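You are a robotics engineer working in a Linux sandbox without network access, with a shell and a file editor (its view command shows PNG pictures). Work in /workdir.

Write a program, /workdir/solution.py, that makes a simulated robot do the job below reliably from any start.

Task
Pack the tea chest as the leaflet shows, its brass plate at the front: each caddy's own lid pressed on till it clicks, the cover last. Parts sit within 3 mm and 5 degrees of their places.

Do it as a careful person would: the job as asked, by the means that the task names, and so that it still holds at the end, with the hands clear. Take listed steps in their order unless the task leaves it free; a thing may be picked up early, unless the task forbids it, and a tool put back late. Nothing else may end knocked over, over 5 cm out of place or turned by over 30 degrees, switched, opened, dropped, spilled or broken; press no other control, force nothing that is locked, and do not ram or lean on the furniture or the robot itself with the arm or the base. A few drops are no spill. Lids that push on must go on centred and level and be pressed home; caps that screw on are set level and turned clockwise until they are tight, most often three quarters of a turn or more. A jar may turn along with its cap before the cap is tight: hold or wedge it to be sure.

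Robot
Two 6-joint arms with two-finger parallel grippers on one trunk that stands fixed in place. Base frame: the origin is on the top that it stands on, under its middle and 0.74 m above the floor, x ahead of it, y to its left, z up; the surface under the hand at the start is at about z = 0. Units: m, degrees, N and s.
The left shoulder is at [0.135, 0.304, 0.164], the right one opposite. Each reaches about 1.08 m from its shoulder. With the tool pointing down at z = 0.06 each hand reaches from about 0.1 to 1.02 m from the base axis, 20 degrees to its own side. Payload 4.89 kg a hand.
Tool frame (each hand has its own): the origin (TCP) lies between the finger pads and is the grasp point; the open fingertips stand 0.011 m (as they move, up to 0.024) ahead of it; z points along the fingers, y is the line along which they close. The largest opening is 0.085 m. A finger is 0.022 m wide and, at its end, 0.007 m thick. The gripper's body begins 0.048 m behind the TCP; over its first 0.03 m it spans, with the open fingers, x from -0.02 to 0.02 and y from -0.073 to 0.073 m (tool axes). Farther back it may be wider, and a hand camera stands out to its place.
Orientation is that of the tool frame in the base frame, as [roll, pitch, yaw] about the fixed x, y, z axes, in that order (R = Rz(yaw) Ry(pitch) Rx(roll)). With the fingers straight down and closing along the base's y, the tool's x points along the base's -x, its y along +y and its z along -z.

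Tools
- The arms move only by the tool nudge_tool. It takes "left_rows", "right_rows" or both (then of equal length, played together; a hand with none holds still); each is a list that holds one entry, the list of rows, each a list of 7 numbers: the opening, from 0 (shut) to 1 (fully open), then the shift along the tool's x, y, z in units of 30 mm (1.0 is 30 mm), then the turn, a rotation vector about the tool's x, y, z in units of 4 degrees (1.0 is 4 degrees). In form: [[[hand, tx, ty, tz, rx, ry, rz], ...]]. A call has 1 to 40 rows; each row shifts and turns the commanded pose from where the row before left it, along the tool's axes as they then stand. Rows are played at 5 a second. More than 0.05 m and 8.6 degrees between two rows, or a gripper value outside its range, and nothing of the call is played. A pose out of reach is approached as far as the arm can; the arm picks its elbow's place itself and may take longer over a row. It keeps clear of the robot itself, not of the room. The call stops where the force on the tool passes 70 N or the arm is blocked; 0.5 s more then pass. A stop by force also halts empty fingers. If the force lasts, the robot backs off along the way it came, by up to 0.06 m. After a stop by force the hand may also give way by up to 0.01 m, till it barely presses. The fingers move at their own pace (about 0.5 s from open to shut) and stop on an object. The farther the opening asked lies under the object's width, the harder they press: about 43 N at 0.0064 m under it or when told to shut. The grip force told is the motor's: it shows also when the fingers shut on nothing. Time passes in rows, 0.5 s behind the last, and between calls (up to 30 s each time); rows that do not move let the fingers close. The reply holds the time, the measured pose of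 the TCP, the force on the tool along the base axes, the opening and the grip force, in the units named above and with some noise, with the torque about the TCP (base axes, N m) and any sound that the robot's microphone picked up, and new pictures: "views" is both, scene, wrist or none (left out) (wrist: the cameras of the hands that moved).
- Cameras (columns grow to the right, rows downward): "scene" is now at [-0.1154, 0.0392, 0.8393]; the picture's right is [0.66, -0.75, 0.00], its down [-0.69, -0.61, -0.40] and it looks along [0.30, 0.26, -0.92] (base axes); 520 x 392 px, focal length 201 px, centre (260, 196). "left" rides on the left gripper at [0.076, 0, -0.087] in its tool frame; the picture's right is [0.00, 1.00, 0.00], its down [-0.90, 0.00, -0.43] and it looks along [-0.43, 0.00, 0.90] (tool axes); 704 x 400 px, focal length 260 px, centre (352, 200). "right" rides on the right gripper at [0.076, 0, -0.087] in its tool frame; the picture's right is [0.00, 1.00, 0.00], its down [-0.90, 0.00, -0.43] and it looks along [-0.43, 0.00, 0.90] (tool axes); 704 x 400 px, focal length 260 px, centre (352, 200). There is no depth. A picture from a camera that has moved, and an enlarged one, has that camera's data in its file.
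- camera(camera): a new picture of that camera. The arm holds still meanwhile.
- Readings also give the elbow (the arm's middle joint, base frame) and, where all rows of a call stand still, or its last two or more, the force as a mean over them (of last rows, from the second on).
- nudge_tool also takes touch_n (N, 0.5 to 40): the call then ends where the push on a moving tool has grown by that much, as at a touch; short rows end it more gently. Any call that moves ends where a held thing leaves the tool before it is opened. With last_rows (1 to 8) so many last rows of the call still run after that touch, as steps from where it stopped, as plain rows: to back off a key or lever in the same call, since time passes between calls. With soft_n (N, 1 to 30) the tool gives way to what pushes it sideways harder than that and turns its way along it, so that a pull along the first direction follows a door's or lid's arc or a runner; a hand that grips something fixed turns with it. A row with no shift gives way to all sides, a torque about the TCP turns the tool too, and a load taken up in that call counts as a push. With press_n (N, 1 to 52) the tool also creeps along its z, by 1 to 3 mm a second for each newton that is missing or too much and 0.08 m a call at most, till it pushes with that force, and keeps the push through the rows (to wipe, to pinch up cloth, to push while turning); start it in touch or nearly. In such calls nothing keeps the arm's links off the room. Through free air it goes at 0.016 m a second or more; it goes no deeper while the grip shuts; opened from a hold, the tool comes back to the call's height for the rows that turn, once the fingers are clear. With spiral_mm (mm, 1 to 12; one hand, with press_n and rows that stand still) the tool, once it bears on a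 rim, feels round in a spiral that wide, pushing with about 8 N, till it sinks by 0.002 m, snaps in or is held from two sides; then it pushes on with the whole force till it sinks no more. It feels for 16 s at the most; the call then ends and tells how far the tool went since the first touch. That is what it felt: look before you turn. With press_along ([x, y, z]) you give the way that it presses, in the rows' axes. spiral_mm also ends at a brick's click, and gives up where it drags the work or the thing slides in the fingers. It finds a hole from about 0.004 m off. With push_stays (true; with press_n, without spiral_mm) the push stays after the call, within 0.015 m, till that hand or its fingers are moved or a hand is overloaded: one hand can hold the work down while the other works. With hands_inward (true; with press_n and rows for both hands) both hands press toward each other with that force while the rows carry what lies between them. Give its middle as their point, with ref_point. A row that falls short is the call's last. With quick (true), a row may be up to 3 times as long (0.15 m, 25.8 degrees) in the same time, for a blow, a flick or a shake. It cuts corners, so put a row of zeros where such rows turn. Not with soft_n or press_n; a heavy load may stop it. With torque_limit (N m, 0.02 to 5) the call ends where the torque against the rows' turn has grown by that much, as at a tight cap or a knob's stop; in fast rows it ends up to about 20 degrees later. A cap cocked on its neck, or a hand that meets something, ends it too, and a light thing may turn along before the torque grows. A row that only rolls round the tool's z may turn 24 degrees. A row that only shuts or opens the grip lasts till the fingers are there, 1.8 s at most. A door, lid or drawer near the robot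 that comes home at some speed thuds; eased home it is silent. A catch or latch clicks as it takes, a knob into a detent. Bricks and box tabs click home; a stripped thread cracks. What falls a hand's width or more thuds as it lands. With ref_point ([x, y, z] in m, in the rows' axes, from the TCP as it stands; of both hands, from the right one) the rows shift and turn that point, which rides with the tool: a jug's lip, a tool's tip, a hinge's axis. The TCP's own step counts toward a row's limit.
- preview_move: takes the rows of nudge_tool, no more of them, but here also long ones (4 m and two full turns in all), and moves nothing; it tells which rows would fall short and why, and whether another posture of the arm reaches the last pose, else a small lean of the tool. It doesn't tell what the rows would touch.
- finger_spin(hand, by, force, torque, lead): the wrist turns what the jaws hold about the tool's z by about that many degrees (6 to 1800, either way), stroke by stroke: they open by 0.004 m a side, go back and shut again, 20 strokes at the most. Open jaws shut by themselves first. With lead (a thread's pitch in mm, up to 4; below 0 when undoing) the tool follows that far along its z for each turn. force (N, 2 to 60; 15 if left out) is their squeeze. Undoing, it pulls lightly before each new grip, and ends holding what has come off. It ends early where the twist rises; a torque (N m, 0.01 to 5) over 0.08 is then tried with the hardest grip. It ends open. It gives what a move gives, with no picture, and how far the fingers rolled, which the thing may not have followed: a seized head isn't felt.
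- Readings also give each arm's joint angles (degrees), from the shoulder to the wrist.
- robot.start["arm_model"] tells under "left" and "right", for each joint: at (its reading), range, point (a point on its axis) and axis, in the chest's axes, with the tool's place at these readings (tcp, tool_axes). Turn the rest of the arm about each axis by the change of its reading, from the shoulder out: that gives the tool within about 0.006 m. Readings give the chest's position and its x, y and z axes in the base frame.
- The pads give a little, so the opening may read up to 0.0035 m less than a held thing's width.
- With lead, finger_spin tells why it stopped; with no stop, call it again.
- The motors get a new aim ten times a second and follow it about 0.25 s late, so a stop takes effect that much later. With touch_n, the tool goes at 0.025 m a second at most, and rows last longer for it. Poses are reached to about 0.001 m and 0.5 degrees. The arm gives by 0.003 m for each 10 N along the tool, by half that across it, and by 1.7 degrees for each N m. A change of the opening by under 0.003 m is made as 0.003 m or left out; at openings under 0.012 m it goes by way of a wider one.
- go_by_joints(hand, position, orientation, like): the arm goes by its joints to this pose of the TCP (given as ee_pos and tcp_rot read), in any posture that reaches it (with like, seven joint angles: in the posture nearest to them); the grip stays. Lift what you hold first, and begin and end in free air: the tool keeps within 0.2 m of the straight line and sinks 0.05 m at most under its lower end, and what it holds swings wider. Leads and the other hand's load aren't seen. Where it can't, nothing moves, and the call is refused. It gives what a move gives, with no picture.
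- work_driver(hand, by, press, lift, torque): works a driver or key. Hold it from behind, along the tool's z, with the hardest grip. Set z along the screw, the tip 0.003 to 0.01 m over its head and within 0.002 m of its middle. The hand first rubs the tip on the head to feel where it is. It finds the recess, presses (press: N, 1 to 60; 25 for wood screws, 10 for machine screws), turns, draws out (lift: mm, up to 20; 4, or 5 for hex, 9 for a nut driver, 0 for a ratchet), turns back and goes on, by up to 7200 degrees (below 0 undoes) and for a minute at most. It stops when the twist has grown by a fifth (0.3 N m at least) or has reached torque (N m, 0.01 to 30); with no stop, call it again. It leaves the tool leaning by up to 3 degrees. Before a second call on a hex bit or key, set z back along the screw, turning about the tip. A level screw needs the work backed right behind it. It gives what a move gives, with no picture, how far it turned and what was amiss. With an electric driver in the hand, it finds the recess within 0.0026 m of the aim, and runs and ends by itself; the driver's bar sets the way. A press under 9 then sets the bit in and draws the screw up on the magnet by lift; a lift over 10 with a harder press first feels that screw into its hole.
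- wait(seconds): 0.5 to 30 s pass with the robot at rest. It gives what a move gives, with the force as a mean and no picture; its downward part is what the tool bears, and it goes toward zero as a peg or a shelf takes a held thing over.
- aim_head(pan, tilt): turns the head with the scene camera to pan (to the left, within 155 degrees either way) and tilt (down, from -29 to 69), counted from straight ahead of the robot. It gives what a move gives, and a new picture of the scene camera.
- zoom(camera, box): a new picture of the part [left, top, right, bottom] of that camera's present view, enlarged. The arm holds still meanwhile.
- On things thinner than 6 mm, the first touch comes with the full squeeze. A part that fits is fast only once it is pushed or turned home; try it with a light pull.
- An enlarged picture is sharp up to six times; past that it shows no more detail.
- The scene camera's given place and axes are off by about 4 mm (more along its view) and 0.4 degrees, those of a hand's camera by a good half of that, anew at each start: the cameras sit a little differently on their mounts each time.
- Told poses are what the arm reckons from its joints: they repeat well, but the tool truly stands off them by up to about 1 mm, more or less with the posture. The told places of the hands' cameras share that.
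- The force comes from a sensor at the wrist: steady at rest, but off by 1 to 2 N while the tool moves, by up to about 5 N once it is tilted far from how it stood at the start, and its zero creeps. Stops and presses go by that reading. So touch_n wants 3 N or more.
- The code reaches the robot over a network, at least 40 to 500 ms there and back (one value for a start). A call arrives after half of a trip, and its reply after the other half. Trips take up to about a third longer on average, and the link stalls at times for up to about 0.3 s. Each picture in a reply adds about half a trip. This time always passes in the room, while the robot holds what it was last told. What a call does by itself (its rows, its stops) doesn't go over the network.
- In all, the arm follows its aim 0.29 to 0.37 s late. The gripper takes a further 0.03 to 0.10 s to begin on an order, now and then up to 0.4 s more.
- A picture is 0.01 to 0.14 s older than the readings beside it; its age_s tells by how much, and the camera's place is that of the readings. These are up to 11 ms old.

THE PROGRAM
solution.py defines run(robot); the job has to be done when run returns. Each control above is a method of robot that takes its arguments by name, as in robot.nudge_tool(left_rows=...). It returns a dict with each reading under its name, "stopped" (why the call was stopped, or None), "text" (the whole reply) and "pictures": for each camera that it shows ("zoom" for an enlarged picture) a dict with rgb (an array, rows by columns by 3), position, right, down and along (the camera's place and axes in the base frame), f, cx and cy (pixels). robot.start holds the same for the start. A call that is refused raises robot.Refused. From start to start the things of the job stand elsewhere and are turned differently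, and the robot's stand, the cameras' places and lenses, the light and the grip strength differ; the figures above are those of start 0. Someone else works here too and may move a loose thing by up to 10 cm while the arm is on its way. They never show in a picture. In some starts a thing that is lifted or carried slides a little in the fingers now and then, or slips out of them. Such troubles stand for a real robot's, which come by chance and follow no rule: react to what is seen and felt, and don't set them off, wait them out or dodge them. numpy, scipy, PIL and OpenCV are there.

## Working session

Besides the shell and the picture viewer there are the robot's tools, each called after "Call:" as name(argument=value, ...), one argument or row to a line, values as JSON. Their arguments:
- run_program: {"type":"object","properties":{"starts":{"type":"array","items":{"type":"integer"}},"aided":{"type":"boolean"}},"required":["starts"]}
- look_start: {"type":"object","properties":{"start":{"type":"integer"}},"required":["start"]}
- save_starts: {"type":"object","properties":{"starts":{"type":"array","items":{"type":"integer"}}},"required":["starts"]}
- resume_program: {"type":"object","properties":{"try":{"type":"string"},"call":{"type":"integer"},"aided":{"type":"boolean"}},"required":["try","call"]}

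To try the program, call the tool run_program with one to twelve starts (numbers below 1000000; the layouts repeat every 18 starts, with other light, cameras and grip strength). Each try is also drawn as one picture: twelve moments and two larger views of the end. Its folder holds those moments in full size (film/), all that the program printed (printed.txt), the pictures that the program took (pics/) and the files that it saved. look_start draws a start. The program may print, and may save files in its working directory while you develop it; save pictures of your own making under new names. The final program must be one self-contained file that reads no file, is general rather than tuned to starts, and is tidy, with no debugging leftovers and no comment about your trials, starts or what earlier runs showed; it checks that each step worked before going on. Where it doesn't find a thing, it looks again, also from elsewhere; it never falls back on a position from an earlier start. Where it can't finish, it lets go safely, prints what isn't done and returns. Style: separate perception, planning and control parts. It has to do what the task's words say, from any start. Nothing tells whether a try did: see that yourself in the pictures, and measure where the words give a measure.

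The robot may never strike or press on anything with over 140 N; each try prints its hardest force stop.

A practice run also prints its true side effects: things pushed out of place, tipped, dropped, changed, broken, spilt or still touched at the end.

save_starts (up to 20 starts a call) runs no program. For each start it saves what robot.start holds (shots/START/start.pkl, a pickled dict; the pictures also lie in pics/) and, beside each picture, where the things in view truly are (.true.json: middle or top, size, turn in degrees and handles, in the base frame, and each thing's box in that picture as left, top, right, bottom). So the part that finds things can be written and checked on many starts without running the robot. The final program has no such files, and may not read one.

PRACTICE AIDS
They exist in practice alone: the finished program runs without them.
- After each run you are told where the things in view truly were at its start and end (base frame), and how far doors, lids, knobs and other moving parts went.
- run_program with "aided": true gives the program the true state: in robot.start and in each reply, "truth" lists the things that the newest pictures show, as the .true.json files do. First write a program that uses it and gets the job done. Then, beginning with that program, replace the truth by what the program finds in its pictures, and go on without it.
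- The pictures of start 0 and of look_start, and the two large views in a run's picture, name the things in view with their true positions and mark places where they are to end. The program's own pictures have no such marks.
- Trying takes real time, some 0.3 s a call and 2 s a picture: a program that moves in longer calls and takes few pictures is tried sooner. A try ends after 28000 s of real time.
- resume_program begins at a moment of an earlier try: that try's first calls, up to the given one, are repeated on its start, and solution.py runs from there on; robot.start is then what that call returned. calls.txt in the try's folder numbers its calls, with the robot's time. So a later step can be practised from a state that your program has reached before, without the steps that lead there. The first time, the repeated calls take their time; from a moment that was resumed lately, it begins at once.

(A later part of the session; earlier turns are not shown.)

```bash
cd /workdir; cat src/45_finding.py src/46_fallen.py
```

```text
# ---------------------------------------------------------------- perception: finding things

def rectangle(half_x, half_y, middle=0.0):
    """Points round a rectangle and its normals there, as complex numbers, from half sizes in mm."""
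    xs, ys = np.arange(-half_x, half_x, 1.0), np.arange(-half_y, half_y, 1.0)
    points = np.r_[xs + 1j * half_y, xs - 1j * half_y, half_x + 1j * ys, -half_x + 1j * ys]
    return middle + points * MM, np.r_[np.full(2 * len(xs), 1j), np.ones(2 * len(ys))]


def circle(radius):
    normals = np.exp(2j * np.pi * np.arange(160) / 160)
    return normals * radius * MM, normals


# What each kind shows from above: the height of that figure, the figure, and a cell size for it.
TOP_FIGURES = {
    CHEST: (0.042, [rectangle(60, 89)], 2 * MM),
    COVER: (0.051, [rectangle(66, 95), rectangle(50, 79)], 2 * MM),
    FULL_RACK: (0.048, [rectangle(2, 55, x) for x in RACK_SLOTS], 1.5 * MM),
    CADDY: (0.060, [circle(21)], 1.2 * MM),
    LID: (0.015, [circle(24)], 1.2 * MM),
}


def edge_directions(view, z, cell):
    """The picture laid flat at a height: its corner, and each cell's edge at twice its angle."""
    eye = view.eye
    corners = np.array(list(product(*zip((0, 0), view.size))))
    rays = np.column_stack([(corners - view.centre) / view.f, np.ones(4)]) @ view.pose[:3, :3].T
    spread = rays[:, :2] / np.maximum(-rays[:, 2:], 1e-3) * (eye[2] - z)
    low, high = [eye[:2] + np.clip(end, -0.45, 0.45) for end in (spread.min(axis=0), spread.max(axis=0))]
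    xs, ys = np.meshgrid(*[np.arange(a, b, cell) for a, b in zip(low, high)], indexing="ij")
    points = np.stack([xs, ys, np.full_like(xs, z)], axis=-1)
    smooth = cv2.GaussianBlur(view.image, (0, 0), 0.5 * cell * view.f / (eye[2] - z))
    along_y, along_x = contrast_of(sample(smooth, view.project(points)))
    slope = along_x + 1j * along_y
    power = (np.abs(slope) ** 2).mean(axis=-1) + (1.5 * FAINT_EDGE) ** 2
    return low, (slope ** 2).mean(axis=-1) / power * view.frames(points)


def sightings(view, kind, most):
    """The likeliest rough poses of a kind's top figure in a picture."""
    z, figures, cell = TOP_FIGURES[kind]
    points, normals = [np.concatenate(column) for column in zip(*figures)]
    low, directions = edge_directions(view, z, cell)
    shape = [cv2.getOptimalDFTSize(n + int(np.abs(points).max() / cell)) for n in directions.shape]
    spectrum = fft2(directions, shape)
    yaws = [0] if kind in ROUND else np.arange(-90, 90, 3)
    scores = []
    for yaw in yaws:
        spin, stencil = np.exp(1j * np.radians(yaw)), np.zeros(shape, np.complex64)
        cells = np.round(points * spin / cell)
        np.add.at(stencil, (cells.real.astype(int), cells.imag.astype(int)), (normals * spin) ** 2)
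        match = ifft2(spectrum * fft2(stencil).conj()).real / len(points)
        scores.append(match[:directions.shape[0], :directions.shape[1]])
    score, which = np.max(scores, axis=0), np.argmax(scores, axis=0)
    peaks = np.argwhere((score == maximum_filter(score, int(0.03 / cell))) & (score > 0.3))
    peaks = sorted(peaks, key=lambda peak: -score[tuple(peak)])[:most]
    return [Thing(kind, upright(*(low + peak * cell), 0, yaws[which[tuple(peak)]])) for peak in peaks]


def find_all(view, kind, others=()):
    """Every thing of a kind that stands on the table in a picture, the best seen first."""
    loose = looseness(2, 2, yaw=0 if kind in ROUND else 1.5)
    fitted = [fit([view], guess, loose, others) for guess in sightings(view, kind, 14 if kind in ROUND else 3)]
    return sorted((thing for thing in fitted if thing and looks_like(view, thing)),
                  key=lambda thing: -thing.support)


# ---------------------------------------------------------------- perception: looks

# A tint is redness, blueness and lightness, measured against the table's.
TINT_AXES = np.array([[1, -1, 0], [-0.5, -0.5, 1], [0.2, 0.2, 0.2]])
PAINTS = {"red": (0.95, -0.28, -0.22), "green": (-0.86, 0.06, -0.2), "blue": (-0.66, 1.23, -0.15),
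          "yellow": (0.05, -1.07, 0.0), "white": (-0.11, 0.32, 0.0), "black": (-0.12, 0.4, -0.52)}
PALE_WOOD, DARK_WOOD = (0.04, -0.08, 0.0), (0.25, 0.1, -0.35)
SHEEN = np.array([-0.03, 0.1, -0.07])       # what any glossy paint fades to
WORST_MISFIT = 0.35
PAINTED_SPOTS = {LID: ring(0.012, 0.015, 24),
                 CADDY: np.vstack([ring(0.0229, 0.05, 96), ring(0.024, 0.047, 48)])}


def tint_of(view, colours):
    return np.log((colours + 10) / (view.table_colour + 10)) @ TINT_AXES.T


def tints(view, thing, points, others=()):
    """The tints at those of a thing's points that are in sight."""
    points = apply(thing.pose, points)
    return tint_of(view, view.colours(points)[view.shows(points, [thing, *others])])


def tint(view, thing, points):
    seen = tints(view, thing, points)
    return np.median(seen, axis=0) if len(seen) else np.full(3, np.nan)


def grain(view, thing, z):
    """How speckled a round thing's top is: tea leaves are, paint is not."""
    rings = [apply(thing.pose, ring(radius * MM, z, 90)) for radius in (9, 11, 13, 15, 17)]
    grey = view.colours(np.array(rings)).mean(axis=-1)
    return np.abs(grey - np.roll(grey, 4, axis=1)).mean() / (grey.mean() + 10)


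LEAST_SUPPORT = {CHEST: 0.55, FULL_RACK: 0.6, RACK: 0.55, LONG: 0.5, SHORT: 0.5, CADDY: 0.6, LID: 0.7, COVER: 0.68}


def looks_like(view, thing):
    """Whether a fitted outline also has the looks of its kind."""
    if thing.support < LEAST_SUPPORT[thing.kind]:
        return False
    if thing.kind is CADDY:
        return grain(view, thing, 0.058) > 0.06
    if thing.kind is LID:
        stands_out = norm(tint(view, thing, PAINTED_SPOTS[LID]) - tint(view, thing, ring(0.034, 0, 36)))
        return grain(view, thing, 0.015) < 0.05 and stands_out > 0.25
    if thing.kind is FULL_RACK:
        plate = [(x, y, 0.004) for x in (-0.053, -0.024, -0.016, 0.016, 0.024, 0.053)
                 for y in np.linspace(-0.035, 0.035, 8)]
        _, blueness, lightness = tints(view, thing, plate).T
        return ((blueness > 0.2) & (lightness < -0.1)).sum() > 0.75 * len(blueness)
    return True


def covered_by(view, points):
    """The pixels within the hull of these points."""
    hull = cv2.convexHull(np.int32(view.project(points).clip(-5000, 5000)))
    return cv2.fillConvexPoly(np.zeros(view.size[::-1], np.uint8), hull, 1) > 0


def footprint(thing):
    return thing.points * (1, 1, 0)


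def is_bare(view, patch, known):
    """Whether a picture shows nothing but table and known things on a patch."""
    if not view.shows(footprint(patch)).all():
        return False
    explained = np.any([covered_by(view, thing.points) for thing in known], axis=0)
    table = covered_by(view, footprint(patch)) & (distance_from(explained) > 16)
    return (norm(view.contrast, axis=0).mean(axis=-1)[table].max(initial=0) < 0.055
            and np.abs(tint_of(view, view.image[table])[:, :2]).max(initial=0) < 0.4)


def tint_misfits(seen, paints, faintest):
    """How badly paints explain tints, if they may have faded to some share of their strength."""
    seen, paints = np.minimum(seen, (np.inf, np.inf, 0)) - SHEEN, np.array(paints) - SHEEN
    strengths = np.clip((paints * seen).sum(axis=-1) / (paints ** 2).sum(axis=-1), faintest, 1.1)
    return np.nan_to_num(norm(seen - strengths[..., None] * paints, axis=-1), nan=WORST_MISFIT)


def is_painted(view, colours, paint):
    return tint_misfits(tint_of(view, colours), paint, 0.4) < 0.15 + 0.2 * norm(paint)


def colour_misfits(view, thing):
    """How badly each paint explains a caddy's or a lid's tint. From afar a thin rim looks faded."""
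    faintest = 0.2 if norm(view.eye - thing.place) / view.f > 0.6 * MM else 0.8
    return tint_misfits(tint(view, thing, PAINTED_SPOTS[thing.kind]), list(PAINTS.values()), faintest)


def paint_of(name):
    plain = {"rack": PAINTS["black"], "cover": DARK_WOOD}
    return PAINTS.get(name.split()[0], plain.get(name, PALE_WOOD))


def paint_misfit(name, thing):
    return thing.misfits[list(PAINTS).index(name.split()[0])] if thing.kind in ROUND else 0


def shows_plate(view, chest):
    """Whether the chest's front is, at some height, much yellower in its middle than beside it."""
    def blueness(start, z):
        ys = start + np.arange(0, 0.02, 0.002)
        return tint(view, chest, [(-0.0665, y, z) for y in (*ys, *-ys)])[1]

    return any(blueness(0.036, z) - blueness(0, z) > 0.2 for z in np.arange(0.004, 0.032, 0.002))


# The centred lines of print on a label: their height, half their width in degrees, and how much
# each counts. The blank strips lie between and beside them.
PRINT_LINES = ((0.034, 29, 1.0), (0.026, 42, 0.4), (0.0195, 12, 1.0))
BLANK_STRIPS = (0.0375, 0.0305, 0.0222, 0.016)


def label_yaw(view, caddy, others):
    """The caddy's turn as its label tells it, or None if no print is in sight."""
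    toward_eye = np.degrees(np.arctan2(*(view.eye - caddy.place)[1::-1]))
    angles = np.arange(-60, 61)

    def strip(z):
        spots = np.radians(toward_eye + angles)
        return caddy.place + np.column_stack([0.024 * np.cos(spots), 0.024 * np.sin(spots), z + 0 * spots])

    def lightness(z):
        return np.log(np.mean([view.colours(strip(z + dz * MM)) for dz in (-0.5, 0, 0.5)], axis=(0, 2)) + 5)

    blanks = [lightness(z) for z in BLANK_STRIPS]
    middles, score = np.arange(-100, 101), 0
    for (z, half_width, weight), above, below in zip(PRINT_LINES, blanks, blanks[1:]):
        ink = maximum_filter1d((above + below) / 2 - lightness(z), 5) / np.cos(np.radians(angles))
        evidence = (np.clip(ink / 0.08, 0, 1) - 0.5) * view.shows(strip(z), others)
        within = np.clip(half_width + 2 - np.abs(angles - middles[:, None]), -3, 3) / 6 + 0.5
        score = score + weight * within @ (evidence * np.cos(np.radians(angles)))
    return toward_eye + 180 + middles[score.argmax()] if score.max() > 3 else None


# ---------------------------------------------------------------- perception: telling things apart

class Census:
    """Gathers sightings from picture after picture, and puts the wanted names to them."""
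    KINDS = {"chest": CHEST, "rack": FULL_RACK, "cover": COVER, "caddy": CADDY, "lid": LID}

    def __init__(self, names, known):
        self.wanted = {name: self.KINDS[name.split()[-1]] for name in names}
        self.known = known
        self.groups = []

    def add(self, view):
        for kind in set(self.wanted.values()):
            for thing in find_all(view, kind, self.known):
                if any(other.kind is kind and apart(other.pose, thing.pose) < 0.015 for other in self.known):
                    continue
                thing.misfits = colour_misfits(view, thing) if kind in ROUND else np.zeros(len(PAINTS))
                same = [group for group in self.groups
                        if group[0].kind is kind and apart(group[0].pose, thing.pose) < 0.015]
                if not same:
                    self.groups.append([])
                (same or self.groups)[-1].append(thing)

    def identify(self):
        """The best sighting for each name that has a fitting one."""
        def misfit(name, thing, group):
            if thing.kind is not self.wanted[name]:
                return WORST_MISFIT
            return min(paint_misfit(name, thing) - 0.02 * sum(seen.support for seen in group), WORST_MISFIT)

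        names = list(self.wanted)
        things = [replace(max(group, key=lambda seen: seen.support),
                          misfits=np.mean([seen.misfits for seen in group], axis=0)) for group in self.groups]
        costs = np.array([[misfit(name, *pair) for pair in zip(things, self.groups)] for name in names])
        return {names[row]: things[column]
                for row, column in zip(*linear_sum_assignment(costs)) if costs[row, column] < WORST_MISFIT}


def renamed_by_paint(things):
    """The same names and things, paired so that the paints fit best on the whole."""
    names, candidates = list(things), list(things.values())
    _, order = linear_sum_assignment([[paint_misfit(name, thing) for thing in candidates] for name in names])
    return {name: candidates[index] for name, index in zip(names, order)}


def dividers_in_rack(view, others):
    """The rack, its long divider, and the short ones from the nearer on; None if they are not all seen."""
    for full in find_all(view, FULL_RACK, others)[:1]:
        rack = Thing(RACK, full.pose)
        slots = [full.pose @ upright(x, 0, 0.004) for x in RACK_SLOTS]
        choices = []
        for long_slot in slots:
            in_order = sorted(slots, key=lambda slot: apart(slot, long_slot))
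            guesses = [Thing(kind, slot) for kind, slot in zip((LONG, SHORT, SHORT), in_order)]
            choices.append([fit([view], guess, looseness(1, 3), [*others, rack, *(g for g in guesses if g is not guess)])
                            for guess in guesses])
        whole = [dividers for dividers in choices if all(dividers)]
        if whole:
            return rack, *max(whole, key=lambda dividers: sum(divider.support for divider in dividers))
    return None


# ---------------------------------------------------------------- perception: things in any attitude

SLANTS = 24     # a picture's edges are sorted by so many directions of their normals


def slant_of(normals):
    """The number of an image direction, which is given as a complex number."""
    return np.rint(np.angle(normals) * SLANTS / (2 * np.pi)).astype(int) % SLANTS


class EdgeMap:
    """The sharp edges in a picture that border on a paint and belong to no known thing."""

    def __init__(self, view, paint, known):
        self.view = view
        slope = view.contrast[0] + 1j * view.contrast[1]
        power, doubled = (np.abs(slope) ** 2).mean(axis=-1), (slope ** 2).mean(axis=-1)
        self.normals = np.exp(0.5j * np.angle(gaussian_filter(doubled, 1)))
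        pixels = np.moveaxis(np.indices(power.shape)[::-1], 0, -1)
        across = np.stack([self.normals.real, self.normals.imag], axis=-1)
        crest = power >= np.maximum(*[sample(power, pixels + side * across)[..., 0] for side in (-1, 1)])
        sharp = power > 1.3 * gaussian_filter(power, 2.5) + 1.5 * FAINT_EDGE ** 2
        straight = np.abs(gaussian_filter(doubled, 2.5)) > 0.6 * gaussian_filter(power, 2.5)
        inward = [np.where(crest & sharp & straight & is_painted(view, sample(view.image, pixels + 2.5 * side * across), paint),
                           slant_of(side * self.normals), np.nan) for side in (-1, 1)]
        explained = self.outlines_of(known)
        self.distances = np.array([
            distance_from((np.abs(wrap(np.array(inward) - slant, SLANTS)) <= 1).any(axis=0)
                          & (distance_from(np.abs(wrap(explained - slant, SLANTS / 2)) <= 2) > 2.5))
            for slant in range(SLANTS)])

    def outlines_of(self, things):
        """The slant of these things' outlines, at the pixels where they run."""
        slants = np.full(self.normals.shape, np.nan)
        for thing in things:
            outline = Outline(self.view, thing, [other for other in things if other is not thing], 0)
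            if len(outline.points):
                slants[self.cells(outline.pixels)] = slant_of(outline.normals @ (1, 1j))
        return slants

    def cells(self, pixels):
        """Rows and columns."""
        return tuple(np.moveaxis(np.clip(np.rint(pixels), 0, self.view.size - 1).astype(int), -1, 0)[::-1])

    def planes(self, points):
        """The normals of the planes through the eye in which the edges seen at these points lie."""
        normals = self.normals[self.cells(self.view.project(points))] * self.on_edge(points)
        along = np.column_stack([-normals.imag, normals.real, 0 * normals.real]) @ self.view.pose[:3, :3].T
        return unit(np.cross(points - self.view.eye, along))

    def on_edge(self, points):
        pixels = self.view.project(points)
        return self.view.holds(pixels) & (self.distances.min(axis=0) <= 1)[self.cells(pixels)]

    def overlap(self, kind, middles, axes, blur):
        """For each of many poses, the share of a kind's outline that lies on edges."""
        camera = self.view.pose
        axes, middles = camera[:3, :3].T @ axes, apply(inv(camera), middles)
        ways, points, directions = outline_table(kind)
        nearest = np.argmin(np.einsum("ni,nij->nj", middles, axes) @ ways.T, axis=1)
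        points, directions = [column[nearest] @ axes.transpose(0, 2, 1) for column in (points, directions)]
        rays = (points + middles[:, None]) / (points[..., 2:] + middles[:, None, 2:])
        normals = (directions - directions[..., 2:] * rays) @ (1j, -1, 0)
        pixels = rays[..., :2] * self.view.f + self.view.centre
        nearness = 1 / (1 + (self.distances[(slant_of(normals), *self.cells(pixels))] / blur) ** 2)
        return np.mean(np.minimum(np.abs(normals), 1) * np.where(self.view.holds(pixels), nearness, 0.25), axis=1)


@lru_cache
def outline_table(kind):
    """Ways toward an eye, and for each some points of the outline, counted from the middle, with
    the direction in which it runs clockwise there."""
    ways, table = unit(np.random.default_rng(0).standard_normal((300, 3))), []
    for eye in kind.middle + 0.3 * ways:
        points, directions, inward, _ = kind.outline(eye)
        sense = np.sign((np.cross(directions, inward) * (points - eye)).sum(axis=1, keepdims=True))
        table.append(np.array([points - kind.middle, sense * directions])[:, np.linspace(0, len(points) - 1, 30).astype(int)])
    return ways, *np.swapaxes(table, 0, 1)


def edges_in_space(maps, spot, radius, chance):
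    """Points near a spot, with their directions, where all pictures that frame them agree on an edge."""
    points = chance.uniform((-radius, -radius, 0), (radius, radius, 0.12), (1500000, 3)) + (*spot[:2], 0)
    for edge_map in maps:
        points = points[edge_map.on_edge(points) | ~edge_map.view.frames(points)]
    points = points[np.sum([edge_map.view.frames(points) for edge_map in maps], axis=0) > 1]
    _, spreads, directions = np.linalg.svd(np.stack([edge_map.planes(points) for edge_map in maps], axis=1))
    agreed = (spreads[:, 1] > 0.1) & (spreads[:, 2:] < 0.1).all(axis=1)
    return points[agreed], directions[agreed, 2]


def clearance_near(spot, known):
    """A quick function that tells how far points lie from the table and the known things."""
    cell, corner, size = 3 * MM, np.r_[spot[:2] - 0.3, -0.018], np.array([200, 200, 50])
    points = corner + cell * np.indices(size).reshape(3, -1).T
    grid = points[:, 2].copy()
    for thing in known:
        near = norm(points - thing.middle, axis=1) < thing.kind.radius + 0.01
        grid[near] = np.minimum(grid[near], distance_to([thing], points[near]))
    return lambda asked: grid[np.ravel_multi_index(np.rint((asked - corner) / cell).astype(int).T, size, "clip").T]


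def axes_along(directions, chance):
    """Axes whose x runs along each direction, rolled at random."""
    sideways = unit(np.cross(directions, chance.standard_normal(directions.shape)))
    return np.stack([directions, sideways, np.cross(directions, sideways)], axis=-1)


def rough_poses(maps, kind, spot, radius, known):
    """Poses near a spot in which a kind rests on something with its outline on edges, the likeliest first."""
    chance = np.random.default_rng(0)
    anchors, bearings = edges_in_space(maps, spot, radius + kind.radius, chance)
    if not len(anchors):
        return
    clearance = clearance_near(spot, known)
    hull = kind.points[::1 + len(kind.points) // 60] - kind.middle

    def scores(middles, axes, blur):
        gaps = clearance(middles[:, None] + hull @ axes.transpose(0, 2, 1)).min(axis=1)
        return (np.mean([edge_map.overlap(kind, middles, axes, blur) for edge_map in maps], axis=0)
                - 20 * np.clip(np.abs(gaps) - 0.003, 0, 0.015))

    points, directions = [column.reshape(-1, 3) for column in outline_table(kind)[1:]]
    there, own = chance.integers(len(anchors), size=80000), chance.integers(len(points), size=80000)
    axes = axes_along(bearings[there], chance) @ axes_along(directions[own], chance).transpose(0, 2, 1)
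    middles = anchors[there] - np.einsum("nij,nj->ni", axes, points[own])
    ranked = np.argsort(-scores(middles, axes, 4))[:4000]
    best = ranked[np.unique(np.rint(middles[ranked] / (7 * MM)), axis=0, return_index=True)[1]]
    best = ranked[np.isin(ranked, best)][:700]
    middles, axes = middles[best], axes[best]
    for width in np.geomspace(4, 0.7, 70):
        shifts, turns = width * MM * chance.standard_normal((2, *middles.shape))
        tried = middles + 0.5 * shifts, Rotation.from_rotvec(0.7 * turns / kind.radius).as_matrix() @ axes
        better = scores(*tried, 1 + width) > scores(middles, axes, 1 + width)
        middles[better], axes[better] = tried[0][better], tried[1][better]
    taken = []
    for index in np.argsort(-scores(middles, axes, 1.7)):
        thing = Thing(kind, pose(middles[index], axes[index]) @ pose(-kind.middle))
        if room(thing, known) > -0.004 and all(distance_to([other], thing.points).max() > 0.006 for other in taken):
            taken.append(thing)
            yield thing


def fit_freely(views, thing, others):
    """The thing fitted to pictures from several sides, free to shift and to turn any way."""
    angle = np.degrees(2 * MM / thing.kind.radius)
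    roll, spin = angle * (2 if thing.kind in DIVIDERS else 1), 0 if thing.kind in ROUND else angle
    return fit(views, thing, looseness(1.5, 1.5, 1.5, angle, roll, spin), others, thing.pose @ pose(thing.kind.middle))


def fit_level(views, thing, others):
    """The thing fitted as lying on one of its sides, or None if it is tilted too far for that."""
    axes = thing.pose[:3, :3]
    if thing.kind in ROUND:
        axes = axes @ turn("z", np.degrees(np.arctan2(axes[2, 1], axes[2, 0])))
    steepest = np.argmax(np.abs(axes[2]))
    if abs(axes[2, steepest]) < 0.95:
        return None
    righting, _ = Rotation.align_vectors([(0, 0, np.sign(axes[2, steepest]))], [axes[:, steepest]])
    guess = thing.at(pose(thing.middle, righting.as_matrix() @ axes) @ pose(-thing.kind.middle))
    foot = guess.points[:, 2].min()
    on_table = foot < 0.003
    guess = guess.at(shifted(guess.pose, dz=-foot * on_table))
    spin = 0 if thing.kind in ROUND and steepest == 2 else np.degrees(1.5 * MM / thing.kind.radius)
    return fit(views, guess, looseness(2, 2, 0 if on_table else 2, yaw=spin), others, pose(guess.middle))


SLOT_SPOTS = {LONG: list(product((-0.029, 0.029), np.arange(0.026, 0.042, 0.003))),
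              SHORT: list(product((0,), np.arange(0.004, 0.02, 0.003)))}


def turned_over(thing):
    middle = pose(thing.kind.middle)
    return thing.at(thing.pose @ middle @ pose(axes=turn("y", 180)) @ inv(middle))


def shows_top(view, thing, others):
    """How plainly a picture shows what marks a thing's top from its foot, from 0 to 1."""
    way = unit(apply(inv(thing.pose), view.eye) - thing.kind.middle)

    def lightness(points):
        return np.sort(np.nan_to_num(tints(view, thing, points, others)[:, 2]))

    if thing.kind in DIVIDERS:
        marks = [[tints(view, thing, [(0.002 * np.sign(way[0]), y + aside, z)], others) for aside in (0, -0.006, 0.006)]
                 for y, z in SLOT_SPOTS[thing.kind]]
        contrasts = [min(norm(slot - left), norm(slot - right)) for slot, left, right in marks
                     if len(slot) and len(left) and len(right)]
        return min(np.sum(contrasts) / len(marks) / 0.08, 1)
    if thing.kind is CADDY and way[2] > 0.4:
        return float(grain(view, thing, 0.058) > 0.055)
    if thing.kind is LID and way[2] < -0.4:
        wall, floor = lightness(ring(0.0205, 0, 48)), lightness(ring(0.006, 0, 12))
        return float(len(floor) > 0 and np.median(floor) - wall[:12].mean() > 0.1)
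    return 0.0


def has_paint(views, thing, paint):
    """Whether no other paint explains a caddy's or a lid's tint better, whichever way up it is."""
    seen = np.vstack([tints(view, way, PAINTED_SPOTS[thing.kind]) for view in views for way in (thing, turned_over(thing))])
    return len(seen) > 0 and tint_misfits(np.median(seen, axis=0), [paint, *PAINTS.values()], 0.5).argmin() == 0


def find_anyhow(views, lost, paint, radius, known):
    """A thing near where it was, in whatever attitude, from pictures taken from several sides; or None."""
    maps = [EdgeMap(view, paint, known) for view in views]

    def is_possible(thing):
        distances = distance_to(known, thing.points)
        return (min(distances.min(), thing.points[:, 2].min()) > -0.003 and np.percentile(distances, 70) > 0.0025
                and (thing.kind not in ROUND or has_paint(views, thing, paint)))

    def merit(thing):
        overlaps = [edges.overlap(thing.kind, thing.middle[None], thing.pose[None, :3, :3], 1.7) for edges in maps]
        tells = [shows_top(view, thing, known) - shows_top(view, turned_over(thing), known) for view in views]
        return (thing.support + np.mean(overlaps) + 0.15 * np.mean(tells)
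                + 0.06 * thing.lies_level + 0.02 * thing.stands)

    guesses = [lost, *islice(rough_poses(maps, lost.kind, lost.middle, radius, known), 12)]
    if lost.kind in TOP_FIGURES:
        guesses += [thing for thing in find_all(views[0], lost.kind, known) if apart(thing.pose, lost.pose) < radius]
    fitted = [fitting(views, way, known) for guess in guesses for way in (guess, turned_over(guess))
              for fitting in (fit_freely, fit_level)]
    best = max(filter(is_possible, filter(None, fitted)), key=merit, default=None)
    return replace(lost, pose=best.pose, support=best.support) if best and merit(best) > 1.0 else None
```

```bash
cd /workdir; cat src/50_planning.py
```

```text
# ---------------------------------------------------------------- planning: what the leaflet shows

@dataclass(frozen=True, eq=False)
class Part:
    """One step of the leaflet: a thing and its seat in the chest's axes."""
    name: str
    kind: Kind
    seat: np.ndarray


FLOOR = 0.008
CELLS = {"green": (0.029, 0.058), "red": (0.029, 0.0), "yellow": (0.029, -0.058),
         "blue": (-0.029, 0.058), "white": (-0.029, 0.0), "black": (-0.029, -0.058)}
LEAFLET = [
    Part("long divider", LONG, upright(0, 0, FLOOR)),
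    Part("first short divider", SHORT, upright(0, 0.029, FLOOR, 90)),
    Part("second short divider", SHORT, upright(0, -0.029, FLOOR, 90)),
    *[Part(f"{colour} caddy", CADDY, upright(*cell, FLOOR)) for colour, cell in CELLS.items()],
    *[Part(f"{colour} lid", LID, upright(*cell, FLOOR + 0.05)) for colour, cell in CELLS.items()],
    Part("cover", COVER, upright(0, 0, 0.034)),
]


def same_looking_turns(kind):
    """The turns about its own z after which a thing looks as before."""
    return {CADDY: (0,), LID: range(0, 360, 45)}.get(kind, (0, 180))


# ---------------------------------------------------------------- planning: reach and routes

HAND_CAMERA = pose((0.076, 0, -0.087), turn("y", -25.3) @ turn("z", 90))      # in the tool's axes
LEAFLETS_BEHIND_CHEST = 0.21


class Reach:
    """Where one arm stands, and which ways and poses suit it."""
    SIDESTEP = 0.127        # the wrist passes the foot's axis at this distance
    WRIST_BEHIND_TCP = 0.242
    RING = 0.29             # routes keep this far from the foot's axis
    STATIONS = ((35, 0.33, 0.36), (90, 0.4, 0.26), (140, 0.5, 0.36))    # to park at: bearing, distance, height

    def __init__(self, side):
        self.sign = 1 if side == "left" else -1
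        self.foot = np.array([0.06, 0.42 * self.sign])
        self.backdrop = np.inf      # the x at which the leaflets stand, leaning back to the wall

    def distance(self, point):
        return norm(point[:2] - self.foot)

    def wrist(self, tool):
        return tool[:3, 3] - self.WRIST_BEHIND_TCP * tool[:3, 2]

    def heading(self, tool):
        x, y = self.wrist(tool)[:2] - self.foot
        return np.degrees(np.arctan2(y, x) + self.sign * np.arcsin(min(1, self.SIDESTEP / np.hypot(x, y))))

    def shoulder(self, tool):
        return Thing(SHOULDER, upright(*self.foot, 0, self.heading(tool) - 90 * self.sign))

    def unwound_yaw(self, tool):
        """The hand's yaw, counted so that the wrist passes no stop between two such values."""
        return self.heading(tool) + wrap(yaw_of(tool) - self.heading(tool))

    def strain(self, tool):
        """How awkward a pose is: 0 if it is easy, infinite if it is plainly out of reach."""
        stretch = self.distance(self.wrist(tool))
        wrist_turn = abs(self.unwound_yaw(tool) - self.heading(tool))
        if not 0.195 < stretch < 0.93 or wrist_turn > 168 or not self.keeps_off_the_room(tool):
            return np.inf
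        return 30 * max(0.26 - stretch, stretch - 0.84, 0) + max(wrist_turn - 140, 0) / 30

    def keeps_off_the_room(self, tool):
        """Whether the wrist's joints stay above what may stand on the table, and clear of the backdrop."""
        wrist, heading = self.wrist(tool), np.radians(self.heading(tool))
        outward = unit(np.cross(tool[:3, 2], (-np.sin(heading), np.cos(heading), 0)))
        camera = apply(tool, HAND_CAMERA[:3, 3])
        return wrist[2] - 0.1 * max(outward[2], 0) > 0.13 and all(
            x + girth < self.backdrop + min(0.7 * z, 0.21) for (x, _, z), girth in ((wrist, 0.07), (camera, 0.03)))

    def parked(self, station):
        bearing, distance, height = self.STATIONS[station - 1]
        angle = self.sign * bearing
        return hand_pose((*self.foot, height) + turn("z", angle)[:, 0] * distance, angle)

    def station_clear_of(self, points):
        """The nearest station at which this arm leaves the other one room to work at these points."""
        if all(self.distance(point) > 0.38 for point in points):
            return 1
        joint = apply(self.shoulder(self.parked(2)).pose, (0.14, 0, 0))
        return 2 if all(norm((point - joint)[:2]) > 0.22 for point in points) else 3

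    def route(self, start, goal, height):
        """Legs of poses from start to goal, at that height or above and round the arm's own foot."""
        up, down = [at_height(end, max(end[2, 3], height)) for end in (start, goal)]
        out, back = [pose(self.off_foot(end[:3, 3]), end[:3, :3]) for end in (up, down)]
        return [line(start, up), line(up, out), self.sweep(out, back), line(back, down), line(down, goal)]

    def off_foot(self, points):
        spokes = points[..., :2] - self.foot
        lengths = np.maximum(norm(spokes, axis=-1, keepdims=True), self.RING)
        return np.concatenate([self.foot + unit(spokes) * lengths, points[..., 2:]], axis=-1)

    def sweep(self, start, goal):
        track = self.off_foot(np.linspace(start[:3, 3], goal[:3, 3], 400))
        run = np.r_[0, np.cumsum(norm(np.diff(track, axis=0), axis=1) + 1e-9)]
        first, last = self.unwound_yaw(start), self.unwound_yaw(goal)
        lean = turn("z", -first) @ start[:3, :3]
        change = rotation_vector(lean.T @ turn("z", -last) @ goal[:3, :3])
        return [pose([np.interp(share * run[-1], run, column) for column in track.T],
                     turn("z", first + share * (last - first)) @ lean
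                     @ Rotation.from_rotvec(share * change).as_matrix())
                for share in shares(run[-1], abs(last - first) + np.degrees(norm(change)))]


def shares(length, degrees):
    """How much of a move is done after each of its rows."""
    count = int(np.ceil(max(length / 0.044, degrees / 8) - 1e-4))
    return np.arange(1, count + 1) / max(count, 1)


def line(start, goal):
    shift, change = goal[:3, 3] - start[:3, 3], rotation_vector(start[:3, :3].T @ goal[:3, :3])
    return [pose(start[:3, 3] + share * shift, start[:3, :3] @ Rotation.from_rotvec(share * change).as_matrix())
            for share in shares(norm(shift), np.degrees(norm(change)))]


def awkwardness(tool):
    """A hand is best held upright with its camera toward the robot, away from unknown things."""
    return tilt_of(tool @ pose(axes=FINGERS_DOWN)) / 12 + (wrap(yaw_of(tool)) / 100) ** 2


# ---------------------------------------------------------------- planning: where to look from

FOCAL_LENGTH = 260
TRAVEL_HEIGHT = 0.15
SURVEY_SPOTS = [(0.2, 0.2), (0.34, 0.2), (0.2, -0.2), (0.34, -0.2), (0.2, 0.62), (0.34, 0.62),
                (0.34, 0.42), (0.28, 0.0), (0.34, -0.45), (0.42, 0.2), (0.42, -0.2), (0.34, 0.85)]
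MAIN_SPOTS = 6
CLOSE, WIDE = (0, -0.01, 0.24), (0, -0.045, 0.34)       # where the point looked at lies, in the camera's axes


def viewpoints(reach, point, yaw, framing):
    """Tool poses from which the hand's camera sees a point, those nearest to this yaw first."""
    def cost(tool):
        return reach.strain(tool) + awkwardness(upright(0, 0, 0, -yaw) @ tool)

    tools = [hand_pose(point, yaw + aside, lean) @ pose(-apply(HAND_CAMERA, framing))
             for aside in range(-180, 180, 30) for lean in (0, -15, 15)]
    return sorted((tool for tool in tools if np.isfinite(cost(tool)) and tool[2, 3] > 0.125), key=cost)


def search_stations(lost, chest):
    """Guesses at a lost thing and the sides to look from: where it was last, and then ever farther off."""
    spots = [upright(x, chest.place[1] + y) for x in (0.15, 0.41) for y in np.arange(-0.66, 0.5, 0.22)]
    spots = [(lost.at(spot), 0) for spot in sorted(spots, key=lambda spot: apart(spot, lost.pose))]
    return iter([(lost, 0), *spots[:2], (lost, 90), *spots[2:], (lost, -90)])


# ---------------------------------------------------------------- planning: grips

@dataclass(frozen=True, eq=False)
class Grip:
    """The tool's pose in a thing's axes, the width that the fingers close on, and their opening before."""
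    tool: np.ndarray
    width: float
    opening: float
    cost: float
    grounded: bool = False      # the fingertips have to go down to what the thing lies on
    righting: np.ndarray = field(default_factory=pose)      # how the closing fingers move the thing

    @property
    def release_opening(self):
        return self.width + 0.007

    def pick(self, thing):
        return thing.pose @ self.righting @ self.tool

    def suits(self, thing):
        """Whether it comes from above. One that rights a thing is only for what leans on a long edge."""
        if np.trace(self.righting) > 3.99:
            return points_down(self.pick(thing))
        face, edge = np.abs(thing.pose[2, :2])
        return edge < 0.25 and points_down(self.pick(thing), min(face - 0.25, 0.5))


def points_down(tool, most_slope=0.77):
    """Whether the fingers point downward, and close along a line that is level enough."""
    return tool[2, 2] < -0.45 and abs(tool[2, 1]) < most_slope


def grips_at(tip_height, width, spins, leans, offsets=(0.0,), cost=0.0):
    """Grips whose fingertips reach down to a height on the thing, at offsets along its own y.

    Fingers that lean far take hold with their lower corners.
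    """
    def tool(spin, lean, offset):
        corner = 0.008 * (abs(lean) > 25)
        height = tip_height + (0.011 - corner) * np.sin(np.radians(abs(lean)))
        return hand_pose((0, offset, height), spin, lean) @ pose((corner * np.sign(lean), 0, -fingertip_reach(width)))

    return [Grip(tool(spin, lean, offset), width, width + spare, cost + 15 * abs(offset) + (spare < 0.01))
            for spin, lean, offset, spare in product(spins, leans, offsets, (0.016, 0.005))]


def as_it_lies(kind, attitudes, grips):
    """These grips from above, on a thing in each of these attitudes."""
    return [replace(grip, tool=inv(lying) @ grip.tool, righting=inv(lying) @ grip.righting @ lying)
            for lying in (stood(kind, axes) for axes in attitudes) for grip in grips]


ALL_ROUND, CROSSWISE = range(0, 360, 15), (-90, 90)
SLIGHT, STEEP = (0, -10, 10, -20, 20), (0, -15, 15, -30, 30, -45, 45, -60, 60)
UPRIGHT, UPSIDE_DOWN = [np.eye(3)], [turn("x", 180)]
ON_END, ON_SIDE = [turn("x", 90), turn("x", -90)], [turn("y", 90), turn("y", -90)]

# For a thing that stands and goes to its seat.
GRIPS = {
    LONG: grips_at(0.017, 0.004, CROSSWISE, SLIGHT, (0, -0.048, 0.048)),
    SHORT: [grip for tip, cost in ((0.017, 0), (0.03, 4), (0.036, 6))
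            for grip in grips_at(tip, 0.004, CROSSWISE, SLIGHT, (-0.022, 0.022, -0.034, 0.034), cost)],
    CADDY: (grips_at(0.0455, 0.048, ALL_ROUND, SLIGHT) + grips_at(0.0522, 0.043, ALL_ROUND, SLIGHT, cost=1)
            + grips_at(0.028, 0.048, ALL_ROUND, STEEP[:-2], cost=1)),
    LID: grips_at(0.003, 0.048, ALL_ROUND, SLIGHT),
    COVER: grips_at(0.057, 0.022, ALL_ROUND, (0,)),
}


@lru_cache
def spare_grips(kind):
    """For a thing that has to be stood up, or taken out of a corner."""
    if kind is COVER:
        return grips_at(0.057, 0.022, ALL_ROUND, STEEP[:5])
    if kind in ROUND:
        tips = (0.003,) if kind is LID else (0.018, 0.032, 0.0455)
        return as_it_lies(kind, UPRIGHT + UPSIDE_DOWN,
                          [grip for tip in tips for grip in grips_at(tip, 0.048, ALL_ROUND, STEEP)])
    end = kind.points[:, 1].max() - 0.008
    offsets = (-0.012, 0.012, -0.042, 0.042)
    by_faces = [grip for tip, cost in ((0.017, 0), (0.03, 1.5))
                for grip in grips_at(tip, 0.004, CROSSWISE, STEEP, (*offsets, -end, end), cost)]
    by_faces += [replace(grip, opening=0.088 * np.sin(np.radians(angle)) + 0.011, righting=pose(axes=turn("y", way * angle)))
                 for angle, tip in ((25, 0.028), (40, 0.021)) for way in (-1, 1)
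                 for grip in grips_at(tip, 0.004, CROSSWISE, STEEP[:5], offsets, angle / 6)[::2]]
    by_edges = grips_at(-0.008, 0.044, CROSSWISE, STEEP, offsets, 1)
    by_edges += [replace(grip, grounded=True) for grip in grips_at(0.0015, 0.044, CROSSWISE, STEEP, offsets, 2)]
    return as_it_lies(kind, UPRIGHT + UPSIDE_DOWN, by_faces) + as_it_lies(kind, ON_SIDE, by_edges)


def centred_between_fingers(in_hand, grip):
    """A thing's pose in the tool's axes once the closing fingers have lined it up."""
    lined_up = inv(grip.tool)
    lined_up[[0, 2], 3] = in_hand[[0, 2], 3]
    return lined_up


def backed_off(tool, distance):
    return tool @ pose((0, 0, -distance))


# ---------------------------------------------------------------- planning: carries

CARRY_CLEARANCE = 0.085     # of a carried thing's foot above the table
LEAST_ROOM = 0.001


@dataclass(frozen=True, eq=False)
class Carry:
    """A way to move a thing from where it is to a goal pose."""
    thing: Thing
    grip: Grip
    goal: np.ndarray

    @property
    def pick(self):
        return self.grip.pick(self.thing)

    @property
    def drop(self):
        return self.goal @ self.grip.tool

    @cached_property
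    def height(self):
        """The height of the TCP on the way."""
        load = apply(inv(self.grip.tool), self.thing.kind.points)
        hang = max(-(load @ tool[2, :3]).min() for tool in (self.pick, self.drop))
        return max(CARRY_CLEARANCE + hang, self.pick[2, 3] + 0.03)

    def route(self, reach):
        return reach.route(self.pick, self.drop, self.height)


def room_for_hand(tool, opening, obstacles):
    hand = hand_at(tool, opening)
    return room(hand, obstacles) if hand.points[:, 2].min() > 0 else 0


def can_be_gripped(thing, obstacles):
    return any(room_for_hand(grip.pick(thing), grip.opening, obstacles) > LEAST_ROOM
               for grip in GRIPS[thing.kind] + spare_grips(thing.kind) if grip.suits(thing))


def carries(reach, thing, goals, grips, obstacles, shunned=()):
    """The ways for an arm to take a thing to one of the goals without touching others, best first.

    Picks like the shunned ones, which have failed before, come last.
    """
    costs = {}

    def pose_cost(tool, opening):
        key = (np.round(tool, 4) + 0.0).tobytes(), opening
        if key not in costs:
            costs[key] = reach.strain(tool) + awkwardness(tool)
            if np.isfinite(costs[key]):
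                spare = room_for_hand(tool, opening, [*obstacles, reach.shoulder(tool)])
                costs[key] += max(0.008 - spare, 0) / 0.002 if spare > LEAST_ROOM else np.inf
        return costs[key]

    def picking_cost(grip):
        pick = grip.pick(thing)
        failures = sum(norm(pick - before) < 0.3 and apart(pick, before) < 0.01 for before in shunned)
        return grip.cost + pose_cost(pick, grip.opening) + 4 * abs(pick[2, 1]) + 10 * failures

    def load_is_clear(carry):
        return room(hand_at(carry.pick, carry.grip.opening), [thing]) > 0 and all(
            room(thing.at(tool @ inv(carry.grip.tool)), [reach.shoulder(tool)]) > 0.008
            for leg in carry.route(reach) for tool in leg[::-2])

    picks = {grip: picking_cost(grip) for grip in grips if grip.suits(thing)}
    options = {Carry(thing, grip, goal): cost + pose_cost(goal @ grip.tool, grip.release_opening)
               for grip, cost in picks.items() if np.isfinite(cost)
               for goal in goals if points_down(goal @ grip.tool, most_slope=0.05)}
    return filter(load_is_clear, sorted((c for c in options if np.isfinite(options[c])), key=options.get))


def pressing_poses(reach, point, yaw):
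    """Tool poses with the lowest edge of the shut fingertips on a point, those nearest to this yaw first."""
    def cost(tool):
        return reach.strain(tool) + awkwardness(upright(0, 0, 0, -yaw) @ tool)

    tools = [hand_pose(point, yaw + aside, lean) @ pose((0.011 * np.sign(lean), 0, -fingertip_reach(0)))
             for aside in range(-180, 180, 30) for lean in SLIGHT]
    return sorted((tool for tool in tools if np.isfinite(cost(tool))), key=cost)


# ---------------------------------------------------------------- planning: stops on the way to the seat

def seats_in_rack(divider, attitudes, rack, others):
    """The seats in the rack's axes at which a divider can stand in a free slot, in these attitudes."""
    along = (0, -0.02, 0.02) if attitudes is ON_END else (0,)
    seats = [upright(x, y, 0.004, yaw) @ stood(divider.kind, axes)
             for x, y, yaw, axes in product(RACK_SLOTS, along, (0, 180), attitudes)]
    return [seat for seat in seats if room(divider.at(rack.pose @ seat), others) > 0.004]


def seats_on_table(thing, attitudes):
    """The poses round the origin in which a thing may be put down in these attitudes."""
    if thing.kind is COVER:
        return [upright(0, 0, 0, yaw) for yaw in (0, 180)]
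    if attitudes is UPRIGHT:
        return [upright(0, 0, 0, yaw) for yaw in ((0, -30, 30) if thing.kind is CADDY and thing.stands else ALL_ROUND)]
    return [upright(0, 0, 0, yaw) @ stood(thing.kind, axes @ turn("z", spin)) for yaw in ALL_ROUND[::3]
            for axes in attitudes for spin in (ALL_ROUND[:12] if thing.kind in ROUND else (0,))]


def box_round(points, margin=0.0):
    """A kind that is a plain box round these points, down to the table."""
    low, high = points.min(axis=0) - margin, points.max(axis=0) + margin
    return Kind("box", [Block(*zip(low * (1, 1, 0) / MM, high / MM))])


def working_space(thing):
    """The room that a hand may need round a thing."""
    return Thing(box_round(thing.points, 0.02 if thing.stands else 0.07), pose())


def free_patches(thing, seats, chest, reaches, obstacles):
    """Patches of table for a thing at these seats, clear of the obstacles and in good reach; the best first."""
    def cost(place):
        distances = [reach.distance(place[:3, 3]) for reach in reaches]
        return sum(5 * max(0.3 - d, d - 0.8, 0) for d in distances) + apart(place, thing.pose)

    box = box_round(np.vstack([thing.at(seat).points for seat in seats]), 0.008 if thing.kind is COVER else 0.025)
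    xs = np.arange(0.16, chest.place[0] + LEAFLETS_BEHIND_CHEST - 0.015 - box.points[:, 0].max(), 0.01)
    ys = chest.place[1] + np.arange(-0.5, 0.39 + box.points[:, 1].max(), 0.02)
    places = sorted((upright(x, y) for x in xs for y in ys), key=cost)
    return (patch for patch in (Thing(box, place) for place in places)
            if room(patch, obstacles) > 0.005 and all(room(obstacle, [patch]) > 0.005 for obstacle in obstacles))
```

```bash
cd /workdir; cat src/60_control.py
```

```text
# ---------------------------------------------------------------- control

class Setback(Exception):
    """A step went wrong in a way that a fresh look and another try may mend."""


class Arm:
    """One arm with its gripper and its camera."""
    WIDEST = 0.085
    PICTURE = np.array([704.0, 400.0])

    def __init__(self, robot, side):
        self.robot, self.side, self.reach = robot, side, Reach(side)
        self.mount_error = None
        self.opening = self.WIDEST
        self.station = 0        # where it is parked, if it is
        self.travel_height = TRAVEL_HEIGHT
        self.sounds = ""
        self.read(robot.start)
        self.aim, self.aim_known = self.tool, True      # the commanded pose, reckoned from the rows

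    def read(self, reply):
        def own(name):
            return reply.get(f"{self.side}_{name}")

        self.tool = pose(own("ee_pos"), Rotation.from_euler("xyz", own("tcp_rot"), degrees=True).as_matrix())
        self.gap = own("finger_gap")
        self.force = np.array(own("wrist_force") if own("mean force") is None else own("mean force"))
        self.torque = np.array(own("wrist_torque"))
        self.sounds += str(reply.get("heard") or "")

    def rows(self, poses):
        steps = [inv(before) @ after for before, after in zip([self.aim, *poses], poses)]
        rows = [[min(self.opening / self.WIDEST, 1), *step[:3, 3] / 0.03,
                 *np.degrees(rotation_vector(step[:3, :3])) / 4] for step in steps]
        return {f"{self.side}_rows": [np.array(rows).tolist()]}

    def can_follow(self, legs):
        """Whether the arm could run through these legs of poses, clear of the robot itself."""
        thinned = ([tool for leg in legs for tool in leg[::-stride][::-1]] for stride in range(1, 20))
        poses = next(poses for poses in thinned if len(poses) <= 40)
        return not poses or "every row is in reach" in self.robot.preview_move(**self.rows(poses))["text"]

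    def follow(self, poses, **options):
        """Run through poses, and tell why the arm stopped early if it did."""
        for first in range(0, len(poses), 40):
            batch = poses[first:first + 40]
            reply = self.robot.nudge_tool(**self.rows(batch), **options)
            self.read(reply)
            fell_short = self.aim_known and norm(self.tool[:3, 3] - batch[-1][:3, 3]) > 0.012
            if reply["stopped"] or fell_short or "press_n" in options:
                self.aim, self.aim_known = self.tool, False
                return reply["stopped"] or ("it fell short" if fell_short else None)
            self.aim = batch[-1]
        return None

    def run(self, poses, **options):
        stopped = self.follow(poses, **options)
        if stopped:
            raise Setback(f"the {self.side} arm stopped: {stopped}")

    def go(self, target, rest=0, **options):
        """Move in a straight line, then stand still for some rows."""
        self.run(line(self.aim, target) + [target] * rest, **options)

    def get_clear(self, target):
        """Go straight into free air. There the readings tell the aim, if a stop or a press left it unknown."""
        self.go(target, rest=0 if self.aim_known else 3)
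        if not self.aim_known:
            self.aim, self.aim_known = self.tool, True

    def rise(self, height=None):
        self.get_clear(at_height(self.aim, max(self.aim[2, 3], height or self.travel_height)))

    def route(self, target, height=None):
        return self.reach.route(self.aim, target, height or self.travel_height)

    def fly(self, target, height=None):
        """Go to a pose through free air, and there bring the reckoned aim nearer to the readings."""
        self.run([tool for leg in self.route(target, height) for tool in leg] + [target])
        slip = inv(self.aim) @ self.tool
        self.aim = self.aim @ twist(0.3 * np.r_[slip[:3, 3], rotation_vector(slip[:3, :3])])

    def try_to_fly(self, target, height=None):
        possible = self.can_follow(self.route(target, height))
        if possible:
            self.fly(target, height)
        return possible

    def park(self, station):
        """Turn away from the work, at least as far as this station."""
        while self.station < station:
            self.fly(self.reach.parked(self.station + 1))
            self.station += 1

    def come_back(self):
        while self.station > 1:
            self.fly(self.reach.parked(self.station - 1))
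            self.station -= 1
        self.station = 0

    def set_opening(self, opening):
        self.opening = opening
        self.run([self.aim])

    def close_on(self, pick, grip):
        """Slide the open fingers round a thing and shut them."""
        if grip.grounded:
            touched = self.follow(line(self.aim, shifted(pick, dz=-0.005)), touch_n=3)
            if self.tool[2, 3] > pick[2, 3] + 0.005:
                raise Setback("the fingers met something on the way down")
            advance = fingertip_reach(grip.width) - fingertip_reach(grip.opening)
            self.go(shifted(self.aim, dz=advance if touched else 0))
        else:
            self.go(pick, touch_n=6)
        self.set_opening(0)
        if not max(grip.width - 0.004, 0.002) < self.gap < grip.width + 0.003:
            raise Setback("the fingers did not close on it")

    def let_go(self, opening):
        """Open the fingers, and draw them out along their length."""
        self.set_opening(opening)
        self.get_clear(backed_off(self.aim, 0.04))

    def holds(self):
        return self.opening == 0 and self.gap > 0.002

    def heard_click(self):
        return "snap" in self.sounds or "click" in self.sounds

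    def picture(self, box):
        reply = self.robot.zoom(camera=self.side, box=[float(edge) for edge in box])
        return View(reply["pictures"]["zoom"], hand_at(self.tool, self.gap),
                    np.zeros(6) if self.mount_error is None else self.mount_error)

    def look_at(self, *things):
        """A picture enlarged round these things."""
        seen = apply(inv(self.tool @ HAND_CAMERA), np.vstack([thing.points for thing in things]))
        pixels = np.clip(self.PICTURE / 2 + FOCAL_LENGTH * seen[:, :2] / seen[:, 2:], 0, self.PICTURE)
        low, high = pixels.min(axis=0) - 18, pixels.max(axis=0) + 18
        half = self.PICTURE / 2 * np.clip(((high - low) / self.PICTURE).max(), 0.42, 1)
        middle = np.clip((low + high) / 2, half, self.PICTURE - half)
        return self.picture([*(middle - half), *(middle + half)])


# Heights above its seat at which a part may catch on a rim of the chest, a caddy or the rack.
LIP, RIBS, BARS = 0.033, 0.0285, 0.014
RIMS = {LONG: (LIP, RIBS), SHORT: (0.044, LIP, RIBS, 0.022), CADDY: (0.044,), LID: (0.010,), COVER: (0.008,)}
SEATED_WITHIN = 0.0028


class Feeler:
    """Lowers a held part toward its seat in small steps, and reads the force after each."""
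    STEP = 1.0 * MM
    CAUGHT = 2.0

    def __init__(self, arm, kind, in_hand, seat):
        self.arm, self.kind, self.in_hand, self.seat = arm, kind, in_hand, seat
        self.axes = turn("z", np.degrees(np.arctan2(seat[1, 0], seat[0, 0])))       # level, with the seat's x
        self.aside, self.height, self.tilt = np.zeros(2), 0.0, 0.0
        self.unloaded = self.force = np.zeros(3)

    def tool(self):
        above_seat = shifted(self.seat, *self.axes @ (*self.aside, self.height))
        return above_seat @ pose(axes=turn("x", self.tilt)) @ inv(self.in_hand)

    def feel(self, rest=2, **options):
        """Go to the pose that is set, and tell how hard the part is pushed up there."""
        arm, target = self.arm, self.tool()
        arm.follow(line(arm.aim, target) + [target] * rest, **options)
        if not arm.holds():
            raise Setback("it left the fingers")
        self.force = arm.force @ self.axes - self.unloaded
        return self.force[2]

    def height_now(self):
        return self.height + self.arm.tool[2, 3] - self.tool()[2, 3]

    def lower(self, rims):
        """Lower the part past these rims until it rests, and tell how far above its seat that is."""
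        self.height = max(rims, default=0) + 0.008
        self.feel(rest=4)
        self.unloaded = self.force
        if LIP in rims:
            self.dip_one_end([rim for rim in rims if rim > LIP])
        for rim in rims:
            self.pass_rim(rim)
        self.height = 0.001
        self.feel(touch_n=5)
        self.height = self.height_now() - 0.002
        while self.feel() < 3.2 and self.height > -0.012:
            self.height -= 0.002
        if not -0.008 < self.height_now() < min((*rims, 0.01)) - 0.003:
            raise Setback(f"it came to rest {self.height_now() / MM:.0f} mm above its seat")
        return self.height_now()

    def dip_one_end(self, rims_above):
        """Bring a divider in aslant, until its lower end meets the chest's wall, and then level it."""
        rise, level = 0.004, (LIP + RIBS) / 2
        slant = np.degrees(rise / self.kind.points[:, 1].max())
        end = 1 if inv(self.in_hand)[1, 3] > 0 else -1
        self.aside[1], self.tilt = -0.004 * end, -slant * end
        for rim in rims_above:
            self.pass_rim(rim)
        self.height = level + rise
        while self.feel() > self.CAUGHT and self.height < LIP + 2 * rise:
            self.height += self.STEP
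        before = self.force[1]
        while (before - self.force[1]) * end < 1.3 and self.aside[1] * end < 0.0045:
            self.aside[1] += self.STEP * end
            self.feel()
        if (before - self.force[1]) * end < 1.3:
            self.aside[1] = 0
        self.height, self.tilt = self.height - rise, 0.0
        self.feel()

    def pass_rim(self, rim):
        """Creep past a rim, feeling round for the way in wherever the part catches."""
        steps_left = 8 if self.kind in ROUND else 24
        while self.height > rim - 0.0034:
            self.height = min(self.height - 1.2 * MM, rim)
            while (push := self.feel()) > 5.5 and self.height < rim + 0.006:
                self.height += self.STEP
            caught_at = self.aside
            for step in self.steps_round()[:steps_left] if push > self.CAUGHT else ():
                self.aside, steps_left = caught_at + step, steps_left - 1
                if self.feel() < push / 2:
                    break
            if self.force[2] > max(self.CAUGHT, push / 2):
                raise Setback("it caught on a rim")
            self.aside = self.aside + 0.5 * self.STEP * np.trunc(np.clip(self.force[:2] / 1.5, -1, 1))

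    def steps_round(self):
        """Steps aside from where the part is caught, the likelier ways in first."""
        hint = 0.2 * np.clip(self.force[:2], -1, 1)
        at_groove = RIBS - 0.004 < self.height < LIP - 0.004 or self.height < BARS + 0.003
        effort = (1, 2.5) if self.kind in DIVIDERS and at_groove else (1, 1)
        steps = np.array([step for step in product(range(-3, 4), repeat=2) if any(step)])
        return self.STEP * steps[np.argsort(norm(steps * effort, axis=1) - steps @ hint)]


def press_down(arm, tool, forces):
    """Press straight down at this pose with each force in turn until a click, and tell the height reached."""
    arm.set_opening(0)
    arm.sounds = ""
    arm.follow(line(arm.aim, shifted(tool, dz=-0.002)), touch_n=4)
    down = (arm.aim[:3, :3].T @ (0, 0, -1)).tolist()
    for force in forces:
        arm.follow([arm.aim] * 6, press_n=force, press_along=down)
        if arm.heard_click():
            break
    return arm.tool[2, 3] - tool[2, 3]
```

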